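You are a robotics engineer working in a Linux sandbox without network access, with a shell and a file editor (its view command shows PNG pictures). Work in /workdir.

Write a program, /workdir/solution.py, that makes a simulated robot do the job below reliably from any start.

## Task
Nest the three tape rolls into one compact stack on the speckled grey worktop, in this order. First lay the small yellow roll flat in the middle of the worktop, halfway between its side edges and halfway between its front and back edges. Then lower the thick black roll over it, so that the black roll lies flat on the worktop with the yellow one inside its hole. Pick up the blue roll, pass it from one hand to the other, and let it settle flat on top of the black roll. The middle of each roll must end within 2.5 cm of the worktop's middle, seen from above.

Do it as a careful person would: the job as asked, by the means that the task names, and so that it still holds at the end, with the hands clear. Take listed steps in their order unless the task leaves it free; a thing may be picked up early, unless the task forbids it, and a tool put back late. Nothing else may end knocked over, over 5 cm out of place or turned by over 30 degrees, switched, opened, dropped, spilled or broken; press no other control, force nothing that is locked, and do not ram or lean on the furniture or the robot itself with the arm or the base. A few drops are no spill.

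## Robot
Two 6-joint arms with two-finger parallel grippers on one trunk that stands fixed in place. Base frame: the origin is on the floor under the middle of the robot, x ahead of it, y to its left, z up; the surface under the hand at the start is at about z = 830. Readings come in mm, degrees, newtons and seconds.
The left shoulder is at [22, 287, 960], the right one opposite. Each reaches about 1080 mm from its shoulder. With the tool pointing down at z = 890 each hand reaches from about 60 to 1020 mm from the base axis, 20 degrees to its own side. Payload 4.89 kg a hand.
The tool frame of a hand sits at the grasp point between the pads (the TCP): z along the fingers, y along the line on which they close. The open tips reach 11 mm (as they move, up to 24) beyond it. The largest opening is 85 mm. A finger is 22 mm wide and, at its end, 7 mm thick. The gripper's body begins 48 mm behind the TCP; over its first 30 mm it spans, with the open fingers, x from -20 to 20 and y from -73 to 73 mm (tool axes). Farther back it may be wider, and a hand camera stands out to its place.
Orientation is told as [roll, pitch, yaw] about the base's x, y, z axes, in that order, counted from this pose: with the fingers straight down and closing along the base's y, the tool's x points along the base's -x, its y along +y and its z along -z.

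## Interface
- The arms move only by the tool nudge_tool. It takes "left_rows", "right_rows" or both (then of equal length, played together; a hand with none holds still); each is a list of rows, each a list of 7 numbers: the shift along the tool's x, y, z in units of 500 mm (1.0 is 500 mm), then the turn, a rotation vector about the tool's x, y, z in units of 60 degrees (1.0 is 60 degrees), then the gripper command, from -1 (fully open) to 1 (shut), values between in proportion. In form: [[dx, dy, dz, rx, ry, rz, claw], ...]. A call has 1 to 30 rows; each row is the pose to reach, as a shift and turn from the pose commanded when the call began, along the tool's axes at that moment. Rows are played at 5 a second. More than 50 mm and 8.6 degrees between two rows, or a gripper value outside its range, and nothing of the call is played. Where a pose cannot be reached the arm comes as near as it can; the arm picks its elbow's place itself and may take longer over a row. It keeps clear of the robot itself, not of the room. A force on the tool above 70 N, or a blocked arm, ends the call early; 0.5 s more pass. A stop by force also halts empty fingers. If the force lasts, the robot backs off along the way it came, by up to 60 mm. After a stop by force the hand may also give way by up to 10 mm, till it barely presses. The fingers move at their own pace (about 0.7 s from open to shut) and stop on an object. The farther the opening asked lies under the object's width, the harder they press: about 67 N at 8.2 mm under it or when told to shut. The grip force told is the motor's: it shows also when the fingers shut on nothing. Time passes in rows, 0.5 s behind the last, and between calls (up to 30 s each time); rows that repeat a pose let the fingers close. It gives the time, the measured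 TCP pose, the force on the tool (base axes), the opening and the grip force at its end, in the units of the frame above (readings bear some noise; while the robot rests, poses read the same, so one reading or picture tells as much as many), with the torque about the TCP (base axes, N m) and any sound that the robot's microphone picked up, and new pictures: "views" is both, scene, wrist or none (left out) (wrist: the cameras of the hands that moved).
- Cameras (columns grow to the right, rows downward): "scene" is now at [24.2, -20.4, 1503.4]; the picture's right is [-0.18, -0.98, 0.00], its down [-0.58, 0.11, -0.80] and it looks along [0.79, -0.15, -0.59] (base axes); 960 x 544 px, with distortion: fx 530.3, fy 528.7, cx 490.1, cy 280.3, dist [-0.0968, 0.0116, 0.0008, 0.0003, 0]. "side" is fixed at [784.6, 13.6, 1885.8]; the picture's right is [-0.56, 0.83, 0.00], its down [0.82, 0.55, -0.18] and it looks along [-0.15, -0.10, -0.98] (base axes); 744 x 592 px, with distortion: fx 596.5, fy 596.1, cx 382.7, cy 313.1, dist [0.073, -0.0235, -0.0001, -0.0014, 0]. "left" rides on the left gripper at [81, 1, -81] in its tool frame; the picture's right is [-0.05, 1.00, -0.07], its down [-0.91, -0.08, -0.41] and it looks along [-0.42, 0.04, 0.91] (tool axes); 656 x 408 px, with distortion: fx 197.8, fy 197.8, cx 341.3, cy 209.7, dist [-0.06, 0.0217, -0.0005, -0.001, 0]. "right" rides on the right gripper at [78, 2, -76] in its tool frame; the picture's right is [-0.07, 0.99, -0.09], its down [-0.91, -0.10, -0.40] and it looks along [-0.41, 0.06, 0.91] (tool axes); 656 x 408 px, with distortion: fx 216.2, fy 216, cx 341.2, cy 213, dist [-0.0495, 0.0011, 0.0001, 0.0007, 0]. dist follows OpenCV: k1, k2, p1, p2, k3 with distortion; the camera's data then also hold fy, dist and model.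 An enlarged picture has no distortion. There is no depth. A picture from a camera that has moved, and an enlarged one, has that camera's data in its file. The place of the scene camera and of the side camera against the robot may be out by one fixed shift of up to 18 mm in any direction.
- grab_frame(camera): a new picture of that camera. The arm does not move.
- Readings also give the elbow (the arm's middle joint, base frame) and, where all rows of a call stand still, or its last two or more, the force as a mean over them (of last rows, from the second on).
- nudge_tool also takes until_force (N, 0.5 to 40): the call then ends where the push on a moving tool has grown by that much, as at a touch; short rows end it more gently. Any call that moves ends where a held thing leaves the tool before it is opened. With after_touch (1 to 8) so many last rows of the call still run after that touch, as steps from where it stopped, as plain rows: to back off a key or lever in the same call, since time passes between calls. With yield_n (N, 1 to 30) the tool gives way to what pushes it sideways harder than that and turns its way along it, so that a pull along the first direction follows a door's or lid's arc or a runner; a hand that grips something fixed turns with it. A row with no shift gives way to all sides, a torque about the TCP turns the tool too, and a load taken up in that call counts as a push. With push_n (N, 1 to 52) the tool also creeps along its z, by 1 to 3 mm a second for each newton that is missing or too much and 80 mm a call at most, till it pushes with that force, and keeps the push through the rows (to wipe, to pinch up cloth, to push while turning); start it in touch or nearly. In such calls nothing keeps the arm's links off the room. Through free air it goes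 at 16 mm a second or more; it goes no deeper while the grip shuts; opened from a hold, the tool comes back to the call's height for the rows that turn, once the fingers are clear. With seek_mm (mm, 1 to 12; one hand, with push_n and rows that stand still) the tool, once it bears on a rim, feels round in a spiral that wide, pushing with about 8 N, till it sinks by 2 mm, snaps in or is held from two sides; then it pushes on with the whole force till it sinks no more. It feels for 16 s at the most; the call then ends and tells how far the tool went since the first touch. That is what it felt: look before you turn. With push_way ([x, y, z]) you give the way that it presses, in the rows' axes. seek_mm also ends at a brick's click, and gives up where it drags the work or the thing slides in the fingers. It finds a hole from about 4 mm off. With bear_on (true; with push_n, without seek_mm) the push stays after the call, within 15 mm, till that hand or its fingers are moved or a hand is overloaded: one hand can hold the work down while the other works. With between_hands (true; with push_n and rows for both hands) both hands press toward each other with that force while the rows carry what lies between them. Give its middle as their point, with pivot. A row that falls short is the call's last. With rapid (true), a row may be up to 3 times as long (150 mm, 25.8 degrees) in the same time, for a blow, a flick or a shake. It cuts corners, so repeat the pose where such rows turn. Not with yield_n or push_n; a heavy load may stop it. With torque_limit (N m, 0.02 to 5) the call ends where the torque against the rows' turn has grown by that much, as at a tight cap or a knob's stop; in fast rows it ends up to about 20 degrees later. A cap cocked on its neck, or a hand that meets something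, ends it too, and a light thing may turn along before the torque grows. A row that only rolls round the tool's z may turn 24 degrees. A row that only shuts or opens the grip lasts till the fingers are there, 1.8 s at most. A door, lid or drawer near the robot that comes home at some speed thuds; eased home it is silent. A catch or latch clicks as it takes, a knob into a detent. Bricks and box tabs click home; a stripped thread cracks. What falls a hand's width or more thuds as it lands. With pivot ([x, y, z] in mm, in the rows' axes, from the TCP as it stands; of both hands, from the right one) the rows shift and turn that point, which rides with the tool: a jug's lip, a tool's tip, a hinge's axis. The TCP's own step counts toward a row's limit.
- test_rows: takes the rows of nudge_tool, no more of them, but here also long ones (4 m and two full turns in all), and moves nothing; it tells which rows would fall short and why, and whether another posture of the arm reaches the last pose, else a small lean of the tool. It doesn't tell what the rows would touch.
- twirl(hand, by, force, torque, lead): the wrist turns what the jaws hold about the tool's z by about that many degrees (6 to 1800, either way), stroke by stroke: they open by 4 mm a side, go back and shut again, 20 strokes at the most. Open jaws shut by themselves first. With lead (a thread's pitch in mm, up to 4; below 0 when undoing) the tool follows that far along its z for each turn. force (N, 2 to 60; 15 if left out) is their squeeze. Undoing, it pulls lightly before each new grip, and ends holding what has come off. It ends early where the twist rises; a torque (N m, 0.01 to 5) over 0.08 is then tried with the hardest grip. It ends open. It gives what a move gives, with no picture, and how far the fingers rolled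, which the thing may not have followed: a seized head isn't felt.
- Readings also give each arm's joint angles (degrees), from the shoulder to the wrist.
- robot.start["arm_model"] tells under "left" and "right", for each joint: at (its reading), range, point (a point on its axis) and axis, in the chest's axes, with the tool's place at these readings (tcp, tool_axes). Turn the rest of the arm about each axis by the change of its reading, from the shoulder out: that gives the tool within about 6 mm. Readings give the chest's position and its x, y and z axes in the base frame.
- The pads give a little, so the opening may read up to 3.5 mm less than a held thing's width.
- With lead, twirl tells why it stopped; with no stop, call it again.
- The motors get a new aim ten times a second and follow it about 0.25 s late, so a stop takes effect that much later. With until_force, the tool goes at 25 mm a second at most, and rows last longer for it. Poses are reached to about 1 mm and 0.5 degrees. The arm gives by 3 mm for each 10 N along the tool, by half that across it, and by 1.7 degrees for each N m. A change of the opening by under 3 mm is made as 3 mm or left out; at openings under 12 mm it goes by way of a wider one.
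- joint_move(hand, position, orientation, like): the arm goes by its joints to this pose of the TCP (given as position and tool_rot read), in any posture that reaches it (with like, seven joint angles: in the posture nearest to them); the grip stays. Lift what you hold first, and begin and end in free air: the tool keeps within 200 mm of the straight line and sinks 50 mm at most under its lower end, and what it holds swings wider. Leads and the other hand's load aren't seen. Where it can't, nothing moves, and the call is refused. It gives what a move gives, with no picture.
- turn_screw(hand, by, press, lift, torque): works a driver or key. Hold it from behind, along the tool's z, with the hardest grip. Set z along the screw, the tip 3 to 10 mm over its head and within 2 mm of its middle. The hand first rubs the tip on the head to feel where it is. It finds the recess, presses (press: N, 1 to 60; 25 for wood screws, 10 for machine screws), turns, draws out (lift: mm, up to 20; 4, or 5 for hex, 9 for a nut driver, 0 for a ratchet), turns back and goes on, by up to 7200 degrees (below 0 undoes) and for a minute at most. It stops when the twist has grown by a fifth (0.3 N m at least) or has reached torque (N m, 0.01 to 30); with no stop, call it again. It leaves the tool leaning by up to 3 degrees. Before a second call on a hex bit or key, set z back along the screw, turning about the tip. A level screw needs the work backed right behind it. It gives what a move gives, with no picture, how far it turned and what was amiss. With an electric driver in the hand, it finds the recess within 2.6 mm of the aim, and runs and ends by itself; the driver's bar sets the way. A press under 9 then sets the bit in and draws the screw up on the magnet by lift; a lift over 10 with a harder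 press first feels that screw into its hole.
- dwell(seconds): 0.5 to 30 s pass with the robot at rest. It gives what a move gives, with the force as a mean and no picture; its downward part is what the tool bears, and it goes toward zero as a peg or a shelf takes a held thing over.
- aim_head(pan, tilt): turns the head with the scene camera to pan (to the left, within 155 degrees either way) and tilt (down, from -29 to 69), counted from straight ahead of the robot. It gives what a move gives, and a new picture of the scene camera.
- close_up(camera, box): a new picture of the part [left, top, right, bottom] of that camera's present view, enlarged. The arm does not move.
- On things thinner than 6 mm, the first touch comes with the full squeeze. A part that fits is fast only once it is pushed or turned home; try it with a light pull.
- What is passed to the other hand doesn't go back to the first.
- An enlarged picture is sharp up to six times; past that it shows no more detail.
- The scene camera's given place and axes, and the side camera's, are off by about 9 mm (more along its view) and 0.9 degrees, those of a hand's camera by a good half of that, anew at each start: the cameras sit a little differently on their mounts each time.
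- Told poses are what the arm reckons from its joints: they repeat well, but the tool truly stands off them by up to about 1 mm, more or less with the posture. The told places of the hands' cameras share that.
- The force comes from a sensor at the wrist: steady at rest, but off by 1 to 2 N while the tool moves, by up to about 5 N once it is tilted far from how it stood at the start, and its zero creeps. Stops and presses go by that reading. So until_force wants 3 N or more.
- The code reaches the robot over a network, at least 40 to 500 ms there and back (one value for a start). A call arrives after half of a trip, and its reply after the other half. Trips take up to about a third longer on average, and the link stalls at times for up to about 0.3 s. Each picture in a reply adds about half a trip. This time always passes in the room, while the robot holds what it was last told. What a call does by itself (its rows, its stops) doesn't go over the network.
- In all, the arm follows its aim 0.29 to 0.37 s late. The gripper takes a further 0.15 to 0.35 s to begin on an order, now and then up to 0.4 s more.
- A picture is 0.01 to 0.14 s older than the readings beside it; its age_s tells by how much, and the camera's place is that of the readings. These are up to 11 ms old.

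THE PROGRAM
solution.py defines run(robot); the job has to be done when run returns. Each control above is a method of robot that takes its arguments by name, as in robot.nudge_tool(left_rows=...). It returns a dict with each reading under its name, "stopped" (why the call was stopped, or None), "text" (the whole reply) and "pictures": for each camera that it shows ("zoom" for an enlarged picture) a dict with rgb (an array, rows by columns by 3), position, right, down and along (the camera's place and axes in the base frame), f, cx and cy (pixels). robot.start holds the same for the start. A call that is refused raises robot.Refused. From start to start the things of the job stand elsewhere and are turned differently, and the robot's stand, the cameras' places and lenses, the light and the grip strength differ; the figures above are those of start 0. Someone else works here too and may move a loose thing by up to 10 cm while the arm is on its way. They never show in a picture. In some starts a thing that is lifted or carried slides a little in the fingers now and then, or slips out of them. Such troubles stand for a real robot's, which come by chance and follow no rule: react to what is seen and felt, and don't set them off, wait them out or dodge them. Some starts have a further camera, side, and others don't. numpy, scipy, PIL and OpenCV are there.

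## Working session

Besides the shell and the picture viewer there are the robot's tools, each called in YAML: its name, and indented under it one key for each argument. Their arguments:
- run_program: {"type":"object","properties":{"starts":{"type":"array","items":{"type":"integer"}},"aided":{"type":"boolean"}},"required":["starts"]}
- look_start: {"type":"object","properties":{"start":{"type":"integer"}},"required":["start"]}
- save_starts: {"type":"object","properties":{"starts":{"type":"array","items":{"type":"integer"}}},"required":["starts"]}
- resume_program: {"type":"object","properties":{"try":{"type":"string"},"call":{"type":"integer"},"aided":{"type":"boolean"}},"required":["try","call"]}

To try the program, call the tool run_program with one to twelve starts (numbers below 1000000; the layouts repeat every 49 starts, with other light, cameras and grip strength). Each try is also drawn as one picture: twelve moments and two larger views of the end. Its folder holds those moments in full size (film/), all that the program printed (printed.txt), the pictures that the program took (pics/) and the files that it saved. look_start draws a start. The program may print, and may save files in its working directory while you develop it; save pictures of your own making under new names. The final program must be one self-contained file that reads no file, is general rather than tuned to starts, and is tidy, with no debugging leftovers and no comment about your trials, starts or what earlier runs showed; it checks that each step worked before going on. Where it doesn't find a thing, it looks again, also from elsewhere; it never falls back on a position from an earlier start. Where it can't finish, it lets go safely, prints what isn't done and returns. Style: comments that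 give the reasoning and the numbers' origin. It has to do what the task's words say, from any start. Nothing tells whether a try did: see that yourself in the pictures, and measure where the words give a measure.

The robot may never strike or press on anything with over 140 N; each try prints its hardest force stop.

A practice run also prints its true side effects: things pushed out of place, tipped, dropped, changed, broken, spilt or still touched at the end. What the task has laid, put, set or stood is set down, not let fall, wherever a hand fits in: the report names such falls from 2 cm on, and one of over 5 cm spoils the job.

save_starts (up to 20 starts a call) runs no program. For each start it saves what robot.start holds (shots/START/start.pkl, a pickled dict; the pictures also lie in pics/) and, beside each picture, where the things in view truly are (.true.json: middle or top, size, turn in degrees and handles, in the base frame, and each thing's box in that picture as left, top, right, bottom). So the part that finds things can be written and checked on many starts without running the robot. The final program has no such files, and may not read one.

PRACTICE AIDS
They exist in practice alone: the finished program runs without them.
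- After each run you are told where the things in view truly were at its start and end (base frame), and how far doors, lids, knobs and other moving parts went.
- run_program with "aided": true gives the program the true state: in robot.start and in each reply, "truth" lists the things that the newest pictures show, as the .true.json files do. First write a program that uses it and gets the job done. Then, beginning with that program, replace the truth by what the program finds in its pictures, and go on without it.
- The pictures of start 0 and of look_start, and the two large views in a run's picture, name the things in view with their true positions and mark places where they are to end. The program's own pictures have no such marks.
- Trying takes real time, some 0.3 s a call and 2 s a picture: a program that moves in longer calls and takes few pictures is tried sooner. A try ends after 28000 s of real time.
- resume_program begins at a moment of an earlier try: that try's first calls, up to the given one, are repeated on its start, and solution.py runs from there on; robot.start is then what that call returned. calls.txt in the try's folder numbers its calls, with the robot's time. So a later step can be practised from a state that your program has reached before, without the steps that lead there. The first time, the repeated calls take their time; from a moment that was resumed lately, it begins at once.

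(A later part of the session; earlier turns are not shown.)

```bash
                finder = self.finder(self.view_of(view.camera, roll), colour)
                roll = finder.best([roll], finder.UNSIZED) or roll
        if roll:
            self.plan.rolls[colour] = roll
        return roll is not None

    def look(self):
        """Find all three rolls anew: from the head, and what is hidden there from above."""
        self.park()
        overview = self.overview()
        missing = ["blue", "black", "yellow"]
        # Twice, as one roll may only be made out once it is known what covers it.
        for _ in range(2):
            missing = [colour for colour in missing if not self.spot(overview, colour)]
        rolls = self.plan.rolls
        self.plan.clutter = self.worktop.clutter(overview, rolls.values())
        if not missing:
            return
        points = [rolls[colour].top for colour in missing + list(rolls) if colour in rolls]
        points += [self.worktop.middle, *(self.worktop.middle + self.worktop.corners(0.0)) / 2]
        for i, point in enumerate(points):
            if missing and all(apart(point, earlier) > 40.0 for earlier in points[:i]):
                view = self.peer(point)
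                missing = [colour for colour in missing if not self.spot(view, colour)]
        self.plan.clutter = self.worktop.clutter(overview, rolls.values())
        self.park()
        if missing:
            raise Setback("the %s roll is not to be seen on the worktop" % " and the ".join(missing))

    # ---- holding

    def holding(self, hand):
        return self.plan is not None and hand in self.plan.holds

    def check_holds(self):
        """Fingers that have closed by a further 7 mm have nothing between them any more."""
        lost = [hand for hand in filter(self.holding, HANDS)
                if self.body.gap(hand) < self.plan.holds[hand].gap - 7.0]
        colours = [self.plan.holds.pop(hand).roll.colour for hand in lost]
        if lost:
            raise Setback("the %s roll slipped from the %s hand" % (colours[0], lost[0]))

    def measure_hold(self, hand):
        """See how the roll sits in the fingers; gives how far that is from what was thought."""
        self.body.settle()
        view = self.view_of(hand, self.plan.held(hand))
        self.check_holds()
        expected, tool = self.plan.held(hand), self.body.tool(hand)
        roll = self.finder(view, expected.colour).gripped(expected, tool)
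        if roll is None:
            raise Setback("the %s roll can't be made out in the hand" % expected.colour)
        self.plan.holds[hand] = Hold(roll, tool, self.body.gap(hand))
        return roll.offset(expected)

    def shut_on(self, hand, roll, grip):
        """Shut the fingers, and check by their opening that the roll is between them."""
        self.body.set_opening(hand, grip.closing)
        # The pads give by up to 3.5 mm.
        if not -7.0 < self.body.gap(hand) - grip.gap < 5.0:
            self.body.set_opening(hand, grip.opening)
            raise Setback("the %s hand did not get hold of the %s roll" % (hand, roll.colour))
        self.plan.holds[hand] = Hold(roll, self.body.tool(hand), self.body.gap(hand))

    def let_go(self, hand):
        """Open by 9 mm a side, which frees the roll and keeps off what is round it."""
        hold = self.plan.holds.pop(hand)
        self.plan.rolls[hold.roll.colour] = hold.roll.moved(self.body.tool(hand))
        self.body.set_opening(hand, hold.gap + 18.0)
        if self.body.gap(hand) < self.body.opening[hand] - 4.0:
            self.body.set_opening(hand, hold.gap + 18.0)

    # ---- the steps

    def pick(self, colour, picking):
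        """Pick a roll up as planned, aiming by the hand's own camera."""
        _, hand, grip, heading = picking
        roll = self.plan.rolls[colour]
        self.body.opening[hand] = grip.opening
        self.travel(hand, grip.pose(roll, heading).shifted(Planner.HOVER * UP))
        roll = self.sight(hand, colour)
        pose = grip.pose(roll, heading)
        way_out = roll.axis if roll.tilt < 5.0 else -pose.axes[:, 2]
        mouth = pose.shifted((grip.depth + 8.0) * way_out / (way_out @ roll.axis))
        self.go(hand, mouth, 12.0)
        self.trim(hand, mouth)
        if self.feel(hand, pose, 4.0) > 3.0:
            raise Setback("the fingers met something on the way to the %s roll" % colour)
        if self.sight(hand, colour).offset(roll) > 4.0:
            raise Setback("the %s roll has shifted under the hand" % colour)
        self.shut_on(hand, roll, grip)
        if colour == "blue" and self.giver is None:
            self.giver = hand
        self.rise(hand, Planner.HOVER - 3.0)
        self.measure_hold(hand)

    def sight(self, hand, colour):
        """Measure a lying roll with the hand's camera; it must be about where it was."""
        roll = self.plan.rolls[colour]
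        roll = self.finder(self.view_of(hand, roll), colour).confirm(roll)
        if roll is None:
            raise Setback("the %s roll is no longer where it was" % colour)
        self.plan.rolls[colour] = roll
        return roll

    def laying_pose(self, hand, foot):
        laying = self.plan.laying(hand, self.plan.holds[hand], foot)
        if laying is None:
            raise Setback("as the %s hand holds its roll, it can't lay it there" % hand)
        return laying[1]

    def aim_at(self, hand, colour, foot, hover):
        """Stop short of the roll that the held one is to go on, where the camera sees it
        past the held one, and measure it; gives `foot` moved onto its axis."""
        pose = self.laying_pose(hand, foot)
        heading, points = pose.angles()[0], self.plan.outline(hand)
        options = []
        for swerve, rise in itertools.product((0.0, -30.0, 30.0), (0.0, 15.0, 40.0)):
            short = pose.shifted((hover + rise) * UP - 100.0 * toward(heading + swerve))
            if self.plan.strain(hand, [short]) is not None:
                cost = self.plan.crowding(short.carry(points)) + abs(swerve) / 30 + rise / 8
                options.append((cost, short))
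        if options:
            self.travel(hand, cheapest(options)[1])
        self.measure_hold(hand)
        base = self.sight(hand, colour)
        if apart(base.top, self.worktop.middle) > self.ALLOWED[colour]:
            raise Setback("the %s roll is no longer in the middle" % colour)
        return at_height(base.top, foot[2])

    def lay(self, hand, foot, hover):
        """Bring the held roll level to `hover` mm above `foot`, lower it till it bears, and
        let go. It may have slid on the way, so it is measured again before it goes down."""
        heading = self.laying_pose(hand, foot).angles()[0]
        for _ in range(5):
            self.travel(hand, self.plan.holds[hand].pose(foot, heading).shifted(hover * UP))
            if self.measure_hold(hand) > 2.0:
                heading = self.laying_pose(hand, foot).angles()[0]
                continue
            pose = self.plan.holds[hand].pose(foot, heading)
            self.trim(hand, pose.shifted(hover * UP))
            # Slowly over the last millimetres, as a stop takes 0.3 s to act.
            if self.feel(hand, pose.shifted(5.0 * UP), 3.0) < 2.0:
                self.feel(hand, pose.shifted(-4.0 * UP), 1.0)
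            if self.body.tool(hand).place[2] - pose.place[2] < 3.0:
                roll = self.plan.held(hand)
                self.let_go(hand)
                self.plan.rolls[roll.colour] = roll.lying(at_height(roll.middle, foot[2]))
                self.rise(hand, Planner.HOVER)
                return
            self.go(hand, pose.shifted(hover * UP), 8.0)
        raise Setback("the %s roll does not come down flat" % self.plan.held(hand).colour)

    def hands_for(self, colour):
        """The blue roll stays with the hand that had it first till it is passed on, and
        then never goes back to that hand."""
        if colour != "blue" or self.giver is None:
            return HANDS
        return (other(self.giver),) if self.passed else (self.giver,)

    def fetching(self, colour, foot):
        return cheapest(self.plan.picking(hand, self.plan.rolls[colour], foot)
                        for hand in self.hands_for(colour))

    def put_aside(self, hand, near):
        """Lay what the hand holds on the nearest bare spot that it can."""
        hold = self.plan.holds[hand]
        for margin in (35.0, 10.0):
            for foot in itertools.islice(self.plan.free_spots(hold.roll, near, margin), 60):
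                if self.plan.laying(hand, hold, foot):
                    return self.lay(hand, foot, 35.0)
        raise Setback("there is no bare spot for the %s roll" % hold.roll.colour)

    def bring_near(self, colour):
        """Move a roll that is in the way, or out of reach of the hand that needs it, to the
        robot's side of the worktop, where both hands get at it."""
        picking = self.fetching(colour, None)
        if picking is None:
            raise Setback("no hand can get at the %s roll" % colour)
        self.pick(colour, picking)
        self.put_aside(picking[1], self.worktop.middle - 200.0 * toward(0.0))

    def stack(self, colour):
        """Bring one roll to its place in the stack."""
        rolls = self.plan.rolls
        base = {"yellow": None, "black": "yellow", "blue": "black"}[colour]
        foot = self.worktop.middle if base is None else rolls[base].top
        hover = 14.0
        if colour == "black":
            foot, hover = at_height(foot, self.worktop.z), hover + rolls["yellow"].height
        if colour == "blue" and not self.passed:
            picking = self.giving(foot)
        else:
            picking = self.fetching(colour, foot)
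        if picking is None:
            return self.bring_near(colour)
        hand = picking[1]
        self.pick(colour, picking)
        if colour == "blue" and not self.passed:
            hand = self.pass_over(hand, foot)
        if base:
            foot = self.aim_at(hand, base, foot, hover)
        self.lay(hand, foot, hover)

    def giving(self, foot):
        """How to pick the blue roll up so that the other hand can lay it at `foot`."""
        roll, options = self.plan.rolls["blue"], []
        for giver in self.hands_for("blue"):
            picking = self.plan.picking(giver, roll, liked_lean=30.0)
            taking = cheapest(self.plan.takings(other(giver), roll, foot))
            if picking and taking:
                options.append((picking[0] + taking[0], *picking[1:]))
        return cheapest(options)

    def pass_over(self, giver, foot):
        """Pass the blue roll on in the air; the giver opens only once the taker holds it."""
        taker = other(giver)
        giving, grip, heading = self.plan.meeting(giver, foot)
        self.travel(giver, giving)
        if self.measure_hold(giver) > 5.0:
            giving, grip, heading = self.plan.meeting(giver, foot)
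            self.travel(giver, giving)
            self.measure_hold(giver)

        def taking(back):
            pose = grip.pose(self.plan.held(giver), heading)
            return pose.shifted(-back * pose.axes[:, 2])

        self.body.opening[taker] = grip.opening
        self.travel(taker, taking(100.0))
        self.go(taker, taking(40.0), 15.0)
        # By the taker's own camera, so that the two arms' errors don't add up.
        view = self.view_of(taker, self.plan.held(giver))
        self.check_holds()
        roll = self.finder(view, "blue").gripped(self.plan.held(giver), self.body.tool(giver))
        if roll:
            self.plan.holds[giver] = Hold(roll, self.body.tool(giver), self.body.gap(giver))
        else:
            self.measure_hold(giver)
        self.trim(taker, taking(35.0))
        if self.feel(taker, taking(0.0), 4.0) > 3.0:
            raise Setback("the %s hand met something on the way to the blue roll" % taker)
        self.shut_on(taker, self.plan.held(giver), grip)
        self.passed = True
        self.let_go(giver)
        self.back_off(giver)
        self.park([giver])
        self.measure_hold(taker)
        return taker

    def back_off(self, hand):
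        tool = self.body.tool(hand)
        self.go(hand, tool.shifted(-100.0 * tool.axes[:, 2]), 15.0)

    # ---- judging

    def in_place(self, colour):
        """Whether that roll lies as it should, given that those before it do."""
        roll, black, yellow = (self.plan.rolls[c] for c in (colour, "black", "yellow"))
        level = black.top[2] if colour == "blue" else self.worktop.z
        if colour == "black" and apart(roll.top, yellow.top) > roll.hole - yellow.radius + 3.0:
            return False
        return (roll.tilt < 4.0 and abs(roll.lowest - level) < 5.0
                and apart(roll.top, self.worktop.middle) < self.ALLOWED[colour])

    def in_the_way(self, colour):
        """A later roll that lies on or round this one, or where this one is to go."""
        roll = self.plan.rolls[colour]
        for later in reversed(self.open_steps[1:]):
            later = self.plan.rolls[later]
            touching = later.radius + roll.radius
            covers = apart(later.top, roll.top) < touching - 3.0 and later.top[2] > roll.top[2]
            if covers or apart(later.top, self.worktop.middle) < touching + 5.0:
                return later.colour
        return None

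    def recover(self):
        """After a setback: get the empty hands out of things, and set down what is held."""
        if self.plan is None:
            return
        self.body.settle()
        for hand in sorted(HANDS, key=self.holding):
            if self.holding(hand):
                self.put_aside(hand, self.plan.held(hand).top)
            elif self.body.tool(hand).place[2] < self.worktop.z + 130.0:
                self.back_off(hand)
            self.park([hand])

    def run(self):
        troubled = False
        for _ in range(self.ROUNDS):
            try:
                if troubled:
                    self.recover()
                troubled = False
                if self.plan is None:
                    self.survey()
                self.look()
                self.open_steps = list(itertools.dropwhile(self.in_place, self.ALLOWED))
                if not self.open_steps:
                    break
                obstacle = self.in_the_way(self.open_steps[0])
                if obstacle:
                    self.bring_near(obstacle)
                else:
                    self.stack(self.open_steps[0])
            except (Setback, self.robot.Refused) as setback:
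                print("setback:", setback)
                troubled = True
        if self.open_steps:
            print("not done: the %s roll" % ", the ".join(self.open_steps))
        else:
            print("done; off the middle by", ", ".join(
                "%.0f mm (%s)" % (apart(roll.top, self.worktop.middle), roll.colour)
                for roll in self.plan.rolls.values()))


def run(robot):
    Job(robot).run()
E
cat > tail.py <<'E'


# ---- dev only: logging against the truth
import pickle, time, traceback
_N={'yellow':'insulating tape','black':'duct tape','blue':'masking tape'}
class _Spy:
    def __init__(s,r): s._r=r; s.start=r.start; s.Refused=r.Refused; s.T={}; s.n=0; s.upd(r.start,'start')
    def upd(s,r,name):
        for t in r.get('truth',[]): s.T[t['name']]=t
        if r.get('stopped'): print('   #%d STOP'%s.n,r['stopped'][:110],r.get('left_contact_force'),r.get('right_contact_force'))
    def __getattr__(s,name):
        f=getattr(s._r,name)
        def g(**k):
            s.n+=1; r=f(**k); s.upd(r,name); return r
        return g
_LOG=[]
def _wrap(cls,name,show):
    f=getattr(cls,name)
    def g(self,*a,**k):
        t=time.process_time(); r=f(self,*a,**k); show(self,a,r,time.process_time()-t); return r
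    setattr(cls,name,g)
def run(robot):
    np.set_printoptions(precision=1,suppress=True)
    spy=_Spy(robot)
    def fit(s,a,r,t): s.q=max(getattr(s,'q',0),r[1])
    _wrap(RollFinder,'fit',fit)
    for nm in ('confirm','flat','askew','gripped'):
        def show(s,a,r,t,nm=nm):
            T=spy.T.get(_N[s.colour]); e=''
            if T: e='true %s t%d'%(T['centre'],T['tilt'])+(' ERR %s %.1f'%(r.middle-T['centre'],r.tilt-T['tilt']) if r else '')
            print('   #%d %s %s %s q%.2f'%(spy.n,nm,s.view.camera,s.colour,getattr(s,'q',0)),'None' if r is None else '%s t%.1f %s'%(r.middle,r.tilt,r.size),e,'%.1fs'%t); s.q=0
            _LOG.append(dict(n=spy.n,kind=nm,colour=s.colour,view=dict(s.view.__dict__,told=s.view.told.__dict__,pose=s.view.pose.__dict__),exp=(a[0].top,a[0].size,a[0].axis),tool=a[1].__dict__ if nm=='gripped' else None,
                 others=[(o.colour,o.top,o.size,o.axis) for o in s.others],res=r and (r.top,r.size,r.axis),T=T,w={k:getattr(s.worktop,k) for k in ('z','middle','axes','half')}))
        _wrap(RollFinder,nm,show)
    _wrap(Planner,'picking',lambda s,a,r,t:print('   picking',a[0],a[1].colour,r and '%.1f side %d lean %d head %.0f'%(r[0],r[2].side,r[2].lean,r[3]),'%.1fs'%t))
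    _wrap(Planner,'meeting',lambda s,a,r,t:print('   meeting',r[0].place,r[0].angles(),'side %d lean %d head %.0f'%(r[1].side,r[1].lean,r[2]),'%.1fs'%t))
    _wrap(Job,'laying_pose',lambda s,a,r,t:print('   laying',a[0],r.place,r.angles(),'%.1fs'%t))
    _wrap(Job,'shut_on',lambda s,a,r,t:print('   #%d shut'%spy.n,a[0],a[1].colour,'gap %.1f exp %.1f'%(s.body.gap(a[0]),a[2].gap),s.body.readings[a[0]+'_contact_force'],s.body.readings[a[0]+'_torque']))
    try: Job(spy).run()
    except Exception: print(traceback.format_exc())
    pickle.dump(_LOG,open('L.pkl','wb'))
    print('\n'.join(['.']*3))
E
cat > build.sh <<'E'
#!/bin/bash
cd /workdir/dev
if [ "$1" = dev ]; then cat src/*.py tail.py > ../solution.py; else cat src/*.py > ../solution.py; fi
python3 -c "import ast;ast.parse(open('/workdir/solution.py').read())"
E
chmod +x build.sh; ./build.sh dev; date
```

```text
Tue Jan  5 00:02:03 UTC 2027
```

run_program:
  starts: [1]
  aided: true

```text
start 1: the program ran to its end; ended at 314 s after 163 calls; force stops 0; side effects: none; picture: runs/007_start1/film.png
truly, at the start (base frame, mm): insulating tape middle [856.0, 131.0, 938.0], turned 170.0 degrees; hobby chest worktop top [948.0, 36.0, 928.0], turned -129.0 degrees; duct tape middle [889.0, 305.0, 954.0], turned 42.0 degrees; masking tape middle [630.0, -32.0, 941.0], turned 41.0 degrees; purple filament spool middle [759.0, -479.0, 984.0], turned -47.0 degrees; green filament spool middle [572.0, -601.0, 984.0], turned -139.0 degrees
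truly, at the end (base frame, mm): insulating tape middle [947.0, 36.0, 938.0], turned 167.0 degrees; hobby chest worktop top [948.0, 36.0, 928.0], turned -129.0 degrees; duct tape middle [946.0, 37.0, 954.0], turned 4.0 degrees; masking tape middle [945.0, 37.0, 993.0], turned 114.0 degrees; lid middle [431.0, -723.0, 1061.0], turned -129.0 degrees; green filament spool middle [572.0, -601.0, 984.0], turned -139.0 degrees; silica bead jar middle [431.0, -723.0, 1013.0], turned -129.0 degrees; purple filament spool middle [759.0, -479.0, 984.0], turned -47.0 degrees; white desiccant cup middle [321.0, -841.0, 998.0], turned -129.0 degrees
truly, parts that move: top hobby chest drawer slides from 0 (shut) to 479 (open) mm: 0 at the start, 0 to 0 on the way, 0 at the end; second hobby chest drawer slides from 0 (shut) to 479 (open) mm: 0 at the start, 0 to 0 on the way, 0 at the end
irm right blue q0.94 [693.5 -57.6 941.1] t0.0 [60.3 44.5 26.7] true [693.0, -58.0, 941.0] t0 ERR [0.5 0.4 0.1] 0.0 0.1s
   #117 shut right blue gap 21.1 exp 21.0 [-1.5, -0.8, 0.1] [0.02, -0.25, -0.01]
   #121 gripped right blue q0.98 [693.3 -58.  982.6] t0.4 [60.1 44.3 26.7] true [693.0, -58.0, 983.0] t0 ERR [ 0.3 -0.  -0.4] 0.4 0.0s
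   meeting [ 790.8  -86.5 1002.3] [70.  30.2  0.2] side 1 lean 45 head -70 0.8s
   #125 gripped right blue q0.98 [746.9 -63.9 986.4] t0.3 [60.1 44.3 26.7] true [747.0, -64.0, 987.0] t0 ERR [-0.1  0.1 -0.6] 0.3 0.0s
   #129 gripped left blue q0.99 [746.5 -64.5 986.4] t0.5 [60.1 44.3 26.7] true [747.0, -64.0, 987.0] t0 ERR [-0.5 -0.5 -0.6] 0.5 0.0s
   #134 shut left blue gap 22.8 exp 23.5 [-0.9, -0.8, 2.5] [0.18, 0.41, -0.46]
   #140 gripped left blue q0.99 [747.3 -63.4 986.2] t1.3 [60.1 44.3 26.7] true [747.0, -63.0, 987.0] t1 ERR [ 0.3 -0.4 -0.8] 0.3 0.0s
   laying left [ 911.6    0.9 1007.1] [-35.4  45.8  -0.5] 0.0s
   #144 gripped left blue q0.98 [ 864.7   94.5 1007.4] t0.7 [60.1 44.3 26.7] true [864.0, 95.0, 1008.0] t1 ERR [ 0.7 -0.5 -0.6] -0.3 0.0s
   #146 confirm left black q0.99 [945.9  36.7 953.5] t0.0 [61.4 44.2 51.5] true [946.0, 37.0, 954.0] t0 ERR [-0.1 -0.3 -0.5] 0.0 0.0s
   laying left [ 911.6    0.7 1006.5] [-35.4  45.8  -0.1] 0.0s
   #150 gripped left blue q0.99 [ 946.4   36.9 1006. ] t0.4 [60.1 44.3 26.7] true [946.0, 37.0, 1007.0] t1 ERR [ 0.4 -0.1 -1. ] -0.6 0.0s
   #155 STOP stopped in row 10 (left hand): the force on the tool changed by as much as was asked; the commanded pose now l [0.0, -1.6, 1.8] [0.4, 0.4, 0.1]
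   #159 confirm scene blue q1.00 [945.4  36.5 992.6] t0.0 [59.7 45.  26.7] true [945.0, 37.0, 993.0] t0 ERR [ 0.4 -0.5 -0.4] 0.0 0.0s
   #159 confirm scene black q1.00 [946.7  36.5 953.5] t0.0 [61.5 44.2 51.5] true [946.0, 37.0, 954.0] t0 ERR [ 0.7 -0.5 -0.5] 0.0 0.0s
   #159 confirm scene yellow q0.00 None true [947.0, 36.0, 938.0] t0 0.0s
   #159 flat scene yellow q0.00 None true [947.0, 36.0, 938.0] t0 0.3s
   #159 askew scene yellow q0.00 None true [947.0, 36.0, 938.0] t0 1.3s
   #159 confirm scene yellow q0.00 None true [947.0, 36.0, 938.0] t0 0.0s
   #159 flat scene yellow q0.00 None true [947.0, 36.0, 938.0] t0 0.3s
   #159 askew scene yellow q0.00 None true [947.0, 36.0, 938.0] t0 1.3s
   #162 confirm left yellow q0.97 [946.9  36.  938.1] t0.0 [35.5 22.4 20.8] true [947.0, 36.0, 938.0] t0 ERR [-0.1 -0.   0.1] 0.0 0.1s
done; off the middle by 2 mm (blue), 1 mm (black), 0 mm (yellow)
.
.
.
```

```bash
cd /workdir; d=$(ls -d runs/* | tail -1); echo $d; cut -c1-170 $d/printed.txt | sed 's/true \[[^]]*\]//' | head -50
```

```text
runs/007_start1
worktop: middle [946.9  35.9 927.8], size [642. 621.]
   #35 flat scene blue q1.00 [630.7 -31.9 941. ] t0.0 [59.8 44.8 26.5]  t0 ERR [ 0.7  0.1 -0. ] 0.0 0.3s
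   #36 flat scene black q1.00 [889.3 304.5 953.4] t0.0 [61.4 44.7 51.3]  t0 ERR [ 0.3 -0.5 -0.6] 0.0 0.4s
   #37 flat scene yellow q1.00 [856.7 130.7 938. ] t0.0 [33.5 22.8 20.5]  t0 ERR [ 0.7 -0.3  0. ] 0.0 0.3s
   picking left yellow 0.3 side 0 lean 25 head -23 0.2s
   picking right yellow 1.5 side 0 lean 30 head 38 0.3s
   #41 confirm left yellow q0.99 [856.6 130.6 938.1] t0.0 [34.  22.4 20.8]  t0 ERR [ 0.6 -0.4  0.1] 0.0 0.0s
   #49 confirm left yellow q0.99 [856.7 130.7 938.1] t0.0 [34.  22.4 20.8]  t0 ERR [ 0.7 -0.3  0.1] 0.0 0.0s
   #50 shut left yellow gap 66.3 exp 68.0 [-0.8, -1.1, 1.8] [0.16, -0.07, 0.1]
   #54 gripped left yellow q0.99 [857.1 130.3 979.7] t0.9 [34.  22.4 20.8]  t0 ERR [ 1.1 -0.7  0.7] 0.9 0.0s
   laying left [943.   37.7 951. ] [-26.4  24.    0.2] 0.1s
   #58 gripped left yellow q1.00 [946.3  36.4 952.3] t0.3 [34.  22.4 20.8]  t1 ERR [ 0.3 -0.6 -0.7] -0.7 0.0s
   #64 STOP stopped in row 9 (left hand): the force on the tool changed by as much as was asked; the commanded pose now li [-1.5, -1.2, 1.2] [0.6, 0.5, -0.8]
   #68 confirm scene blue q1.00 [630.6 -31.9 941.1] t0.0 [59.6 44.8 26.7]  t0 ERR [0.6 0.1 0.1] 0.0 0.1s
   #68 confirm scene black q1.00 [889.  304.4 953.5] t0.0 [61.3 44.7 51.5]  t0 ERR [ 0.  -0.6 -0.5] 0.0 0.1s
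   #68 confirm scene yellow q1.00 [946.7  36.2 938.1] t0.0 [33.3 22.8 20.8]  t0 ERR [-0.3  0.2  0.1] 0.0 0.0s
   picking left black 3.4 side 1 lean 25 head -11 0.7s
   picking right black None 1.0s
   #71 confirm left black q0.96 [889.6 304.4 953.5] t0.0 [61.5 44.2 51.5]  t0 ERR [ 0.6 -0.6 -0.5] 0.0 0.0s
   #76 confirm left black q0.94 [889.4 304.6 953.5] t0.0 [61.4 44.2 51.5]  t0 ERR [ 0.4 -0.4 -0.5] 0.0 0.0s
   #77 shut left black gap 22.4 exp 22.6 [-1.4, -1.3, 0.8] [0.02, -0.36, 0.07]
   #81 gripped left black q1.00 [890.  303.8 995.1] t0.4 [61.5 44.2 51.5]  t0 ERR [ 0.  -0.2  0.1] 0.4 0.0s
   laying left [906.8   5.8 981.2] [-48.4  25.2   0. ] 0.0s
   #85 gripped left black q0.96 [879.6 111.5 987.6] t0.3 [61.5 44.2 51.5]  t1 ERR [-0.4 -0.5 -0.4] -0.7 0.0s
   #87 confirm left yellow q0.98 [946.4  36.  938.1] t0.0 [33.9 22.4 20.8]  t0 ERR [-0.6 -0.   0.1] 0.0 0.0s
   laying left [906.5   5.6 981.2] [-48.4  25.2   0.1] 0.0s
   #91 gripped left black q0.98 [946.2  35.4 988.5] t0.1 [61.5 44.2 51.5]  t0 ERR [ 0.2 -0.6 -0.5] 0.1 0.0s
   #94 STOP stopped in row 10 (left hand): the force on the tool changed by as much as was asked; the commanded pose now l [-0.2, 0.2, -0.4] [0.3, -0.1, 0.1]
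   #98 confirm scene blue q1.00 [630.5 -31.9 941.1] t0.0 [59.6 44.8 26.7]  t0 ERR [0.5 0.1 0.1] 0.0 0.0s
   #98 confirm scene black q1.00 [946.1  36.6 953.5] t0.0 [61.3 44.8 51.5]  t0 ERR [ 0.1 -0.4 -0.5] 0.0 0.1s
   #98 confirm scene yellow q1.00 [947.2  36.5 938.1] t0.0 [34.8 22.4 20.8]  t0 ERR [0.2 0.5 0.1] 0.0 0.1s
   picking left blue 0.0 side 1 lean 30 head -41 0.1s
   picking right blue 0.0 side 1 lean 30 head 37 0.0s
   #101 confirm right blue q0.00 None  t0 0.0s
setback: the blue roll is no longer where it was
   #105 confirm scene blue q0.00 None  t0 0.0s
   #105 flat scene blue q1.00 [693.3 -57.8 941.1] t0.0 [59.6 44.8 26.7]  t0 ERR [0.3 0.2 0.1] 0.0 0.4s
   #105 confirm scene black q1.00 [946.1  36.5 953.5] t0.0 [61.3 44.8 51.5]  t0 ERR [ 0.1 -0.5 -0.5] 0.0 0.0s
   #105 confirm scene yellow q0.98 [947.   36.5 938.1] t0.0 [34.8 22.5 20.8]  t0 ERR [0.  0.5 0.1] 0.0 0.0s
   picking left blue 0.0 side -1 lean 30 head -49 0.0s
   picking right blue 0.0 side 1 lean 30 head 33 0.0s
   #108 confirm right blue q0.95 [693.4 -57.3 941.1] t0.0 [60.1 44.3 26.7]  t0 ERR [0.4 0.7 0.1] 0.0 0.1s
   #116 confirm right blue q0.94 [693.5 -57.6 941.1] t0.0 [60.3 44.5 26.7]  t0 ERR [0.5 0.4 0.1] 0.0 0.1s
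   #117 shut right blue gap 21.1 exp 21.0 [-1.5, -0.8, 0.1] [0.02, -0.25, -0.01]
   #121 gripped right blue q0.98 [693.3 -58.  982.6] t0.4 [60.1 44.3 26.7]  t0 ERR [ 0.3 -0.  -0.4] 0.4 0.0s
   meeting [ 790.8  -86.5 1002.3] [70.  30.2  0.2] side 1 lean 45 head -70 0.8s
   #125 gripped right blue q0.98 [746.9 -63.9 986.4] t0.3 [60.1 44.3 26.7]  t0 ERR [-0.1  0.1 -0.6] 0.3 0.0s
   #129 gripped left blue q0.99 [746.5 -64.5 986.4] t0.5 [60.1 44.3 26.7]  t0 ERR [-0.5 -0.5 -0.6] 0.5 0.0s
   #134 shut left blue gap 22.8 exp 23.5 [-0.9, -0.8, 2.5] [0.18, 0.41, -0.46]
   #140 gripped left blue q0.99 [747.3 -63.4 986.2] t1.3 [60.1 44.3 26.7]  t1 ERR [ 0.3 -0.4 -0.8] 0.3 0.0s
```

```bash
cd /workdir/dev; wc -l src/*.py tail.py build.sh; cat build.sh; cat src/10_base.py
```

```text
  192 src/10_base.py
  137 src/20_worktop.py
  147 src/25_worktop.py
  245 src/30_rolls.py
  113 src/40_hand.py
  105 src/50_body.py
  257 src/60_plan.py
  490 src/70_job.py
   42 tail.py
    4 build.sh
 1732 total
#!/bin/bash
cd /workdir/dev
if [ "$1" = dev ]; then cat src/*.py tail.py > ../solution.py; else cat src/*.py > ../solution.py; fi
python3 -c "import ast;ast.parse(open('/workdir/solution.py').read())"
import copy
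import itertools

import cv2
import numpy as np
from scipy import ndimage
from scipy.optimize import least_squares
from scipy.spatial import cKDTree
from scipy.spatial.transform import Rotation

HANDS = ("left", "right")
# The sign of a heading that points from that arm toward the robot's middle.
INWARD = {"left": -1.0, "right": 1.0}
UP = np.array([0.0, 0.0, 1.0])


class Setback(Exception):
    """A step did not work out; the job looks again and goes on from what it sees."""


def other(hand):
    return "left" if hand == "right" else "right"


# ------------------------------------------------------------------ geometry

def unit(v):
    return v / np.maximum(np.linalg.norm(v, axis=-1, keepdims=True), 1e-9)


def turn(vector):
    """The rotation matrix of a rotation vector (radians)."""
    return cv2.Rodrigues(np.asarray(vector, float))[0]


def turn_vector(matrix):
    return Rotation.from_matrix(matrix).as_rotvec()


def turn_onto(a, b):
    """The smallest rotation that takes the unit vector a to the unit vector b."""
    axis = np.cross(a, b)
    return turn(unit(axis) * np.arctan2(np.linalg.norm(axis), a @ b))


def wrap(degrees):
    return (degrees + 180.0) % 360.0 - 180.0


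def bearing(v):
    return float(np.degrees(np.arctan2(v[1], v[0])))


def toward(degrees):
    """The level unit vector(s) with that bearing."""
    a = np.radians(degrees)
    return np.stack([np.cos(a), np.sin(a), np.zeros_like(a)], -1)


def apart(a, b):
    """Distance as seen from above."""
    return float(np.linalg.norm(a[:2] - b[:2]))


def at_height(point, z):
    return np.array([point[0], point[1], z], float)


# Fingers straight down, the camera (on the tool's +x) on the side of the base's +x.
FINGERS_DOWN = np.diag([1.0, -1.0, -1.0])


def attitude(heading, lean, bank=0.0):
    """Tool axes with the camera toward `heading` and the fingers tipped that way by
    `lean`. Without bank the jaws close along a level line, so the pads stay upright."""
    angles = [heading, -lean, bank]
    return Rotation.from_euler("ZYX", angles, degrees=True).as_matrix() @ FINGERS_DOWN


class Pose:
    """A place and axes (columns) in the base frame."""

    def __init__(self, place, axes):
        self.place, self.axes = np.array(place, float), np.array(axes, float)

    def __matmul__(self, inner):
        return Pose(self.carry(inner.place), self.axes @ inner.axes)

    def inverse(self):
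        return Pose(-self.axes.T @ self.place, self.axes.T)

    def carry(self, points):
        return np.asarray(points) @ self.axes.T + self.place

    def shifted(self, shift):
        return Pose(self.place + shift, self.axes)

    def angles(self):
        """Heading, lean and bank, as attitude() takes them."""
        angles = Rotation.from_matrix(self.axes @ FINGERS_DOWN).as_euler("ZYX", degrees=True)
        return angles * [1, -1, 1]


def tool_pose(readings, hand):
    turned = Rotation.from_euler("xyz", readings[hand + "_tool_rot"], degrees=True)
    return Pose(readings[hand + "_position"], turned.as_matrix() @ np.diag([-1.0, 1.0, -1.0]))


# ------------------------------------------------------------------- cameras

class View:
    """One picture with its camera. All measuring is done on enlarged pictures, which
    have no distortion; that of a plain picture only serves to aim the enlargement."""

    def __init__(self, camera, picture):
        self.camera = camera
        self.rgb = picture["rgb"]
        self.size = np.array(self.rgb.shape[1::-1])
        axes = np.column_stack([picture["right"], picture["down"], picture["along"]])
        self.told = Pose(picture["position"], Rotation.from_matrix(axes).as_matrix())
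        self.pose = self.told
        self.focal = np.array([picture["f"], picture.get("fy") or picture["f"]])
        # The data count from the picture's corner, OpenCV from the first pixel's middle.
        self.middle = np.array([picture["cx"], picture["cy"]]) - 0.5
        self.radial = (0.0, 0.0) if picture.get("dist") is None else picture["dist"][:2]
        # 1 where the room shows, 0 where the robot itself may be in the way.
        self.open = np.ones(self.rgb.shape[:2], np.uint8)

    def corrected(self, error):
        """This view with the camera's mounting error (3 in mm, 3 in radians) applied."""
        view = copy.copy(self)
        view.pose = self.told @ Pose(error[:3], turn(error[3:]))
        return view

    def project(self, points):
        local = (np.asarray(points) - self.pose.place) @ self.pose.axes
        xy = local[..., :2] / np.maximum(local[..., 2:], 1.0)
        # The lens polynomial holds only inside the picture, so it is not followed beyond.
        r2 = np.minimum((xy ** 2).sum(-1, keepdims=True), 3.0)
        return xy * (1 + r2 * (self.radial[0] + r2 * self.radial[1])) * self.focal + self.middle

    def rays(self, pixels):
        xy = (np.asarray(pixels, float) - self.middle) / self.focal
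        return np.concatenate([xy, np.ones_like(xy[..., :1])], -1) @ self.pose.axes.T

    def on_level(self, pixels, z):
        rays = self.rays(pixels)
        return self.pose.place + rays * (z - self.pose.place[2]) / rays[..., 2:]

    def pixel_size(self, point):
        """Millimetres that one pixel spans at that point."""
        return float((point - self.pose.place) @ self.pose.axes[:, 2] / self.focal[0])

    def outline(self, points):
        """The convex outline of a body in the picture, or None if it is behind the lens."""
        points = points[(points - self.pose.place) @ self.pose.axes[:, 2] > 3.0]
        if len(points) < 3:
            return None
        return cv2.convexHull(np.clip(self.project(points), -3e4, 3e4).round().astype(np.int32))

    def without(self, bodies):
        """This view with the given convex bodies (point sets) ruled out."""
        view = copy.copy(self)
        view.open = self.open.copy()
        for outline in map(self.outline, bodies):
            if outline is not None:
                cv2.fillConvexPoly(view.open, outline, 0)
        return view

    def sees(self, pixels):
        return sample(self.open.astype(np.float32), pixels, cv2.BORDER_CONSTANT) > 0.99

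    def log_grey(self):
        return np.log(self.rgb.astype(np.float32).mean(2) + 10.0)


def sample(image, pixels, border=cv2.BORDER_REPLICATE):
    """The image's values at an array (1 or 2 dimensions) of pixel positions."""
    grid = np.clip(pixels, -3e4, 3e4).astype(np.float32).reshape(-1, pixels.shape[-2], 2)
    values = cv2.remap(image, grid, None, cv2.INTER_LINEAR, borderMode=border)
    return values.reshape(pixels.shape[:-1] + image.shape[2:])


def blur(image, sigma):
    return cv2.GaussianBlur(image, (0, 0), sigma)


def peak_offset(before, peak, after):
    """Where the parabola through three evenly spaced values has its top."""
    return np.clip(0.5 * (before - after) / np.minimum(before - 2 * peak + after, -1e-9), -1, 1)
```

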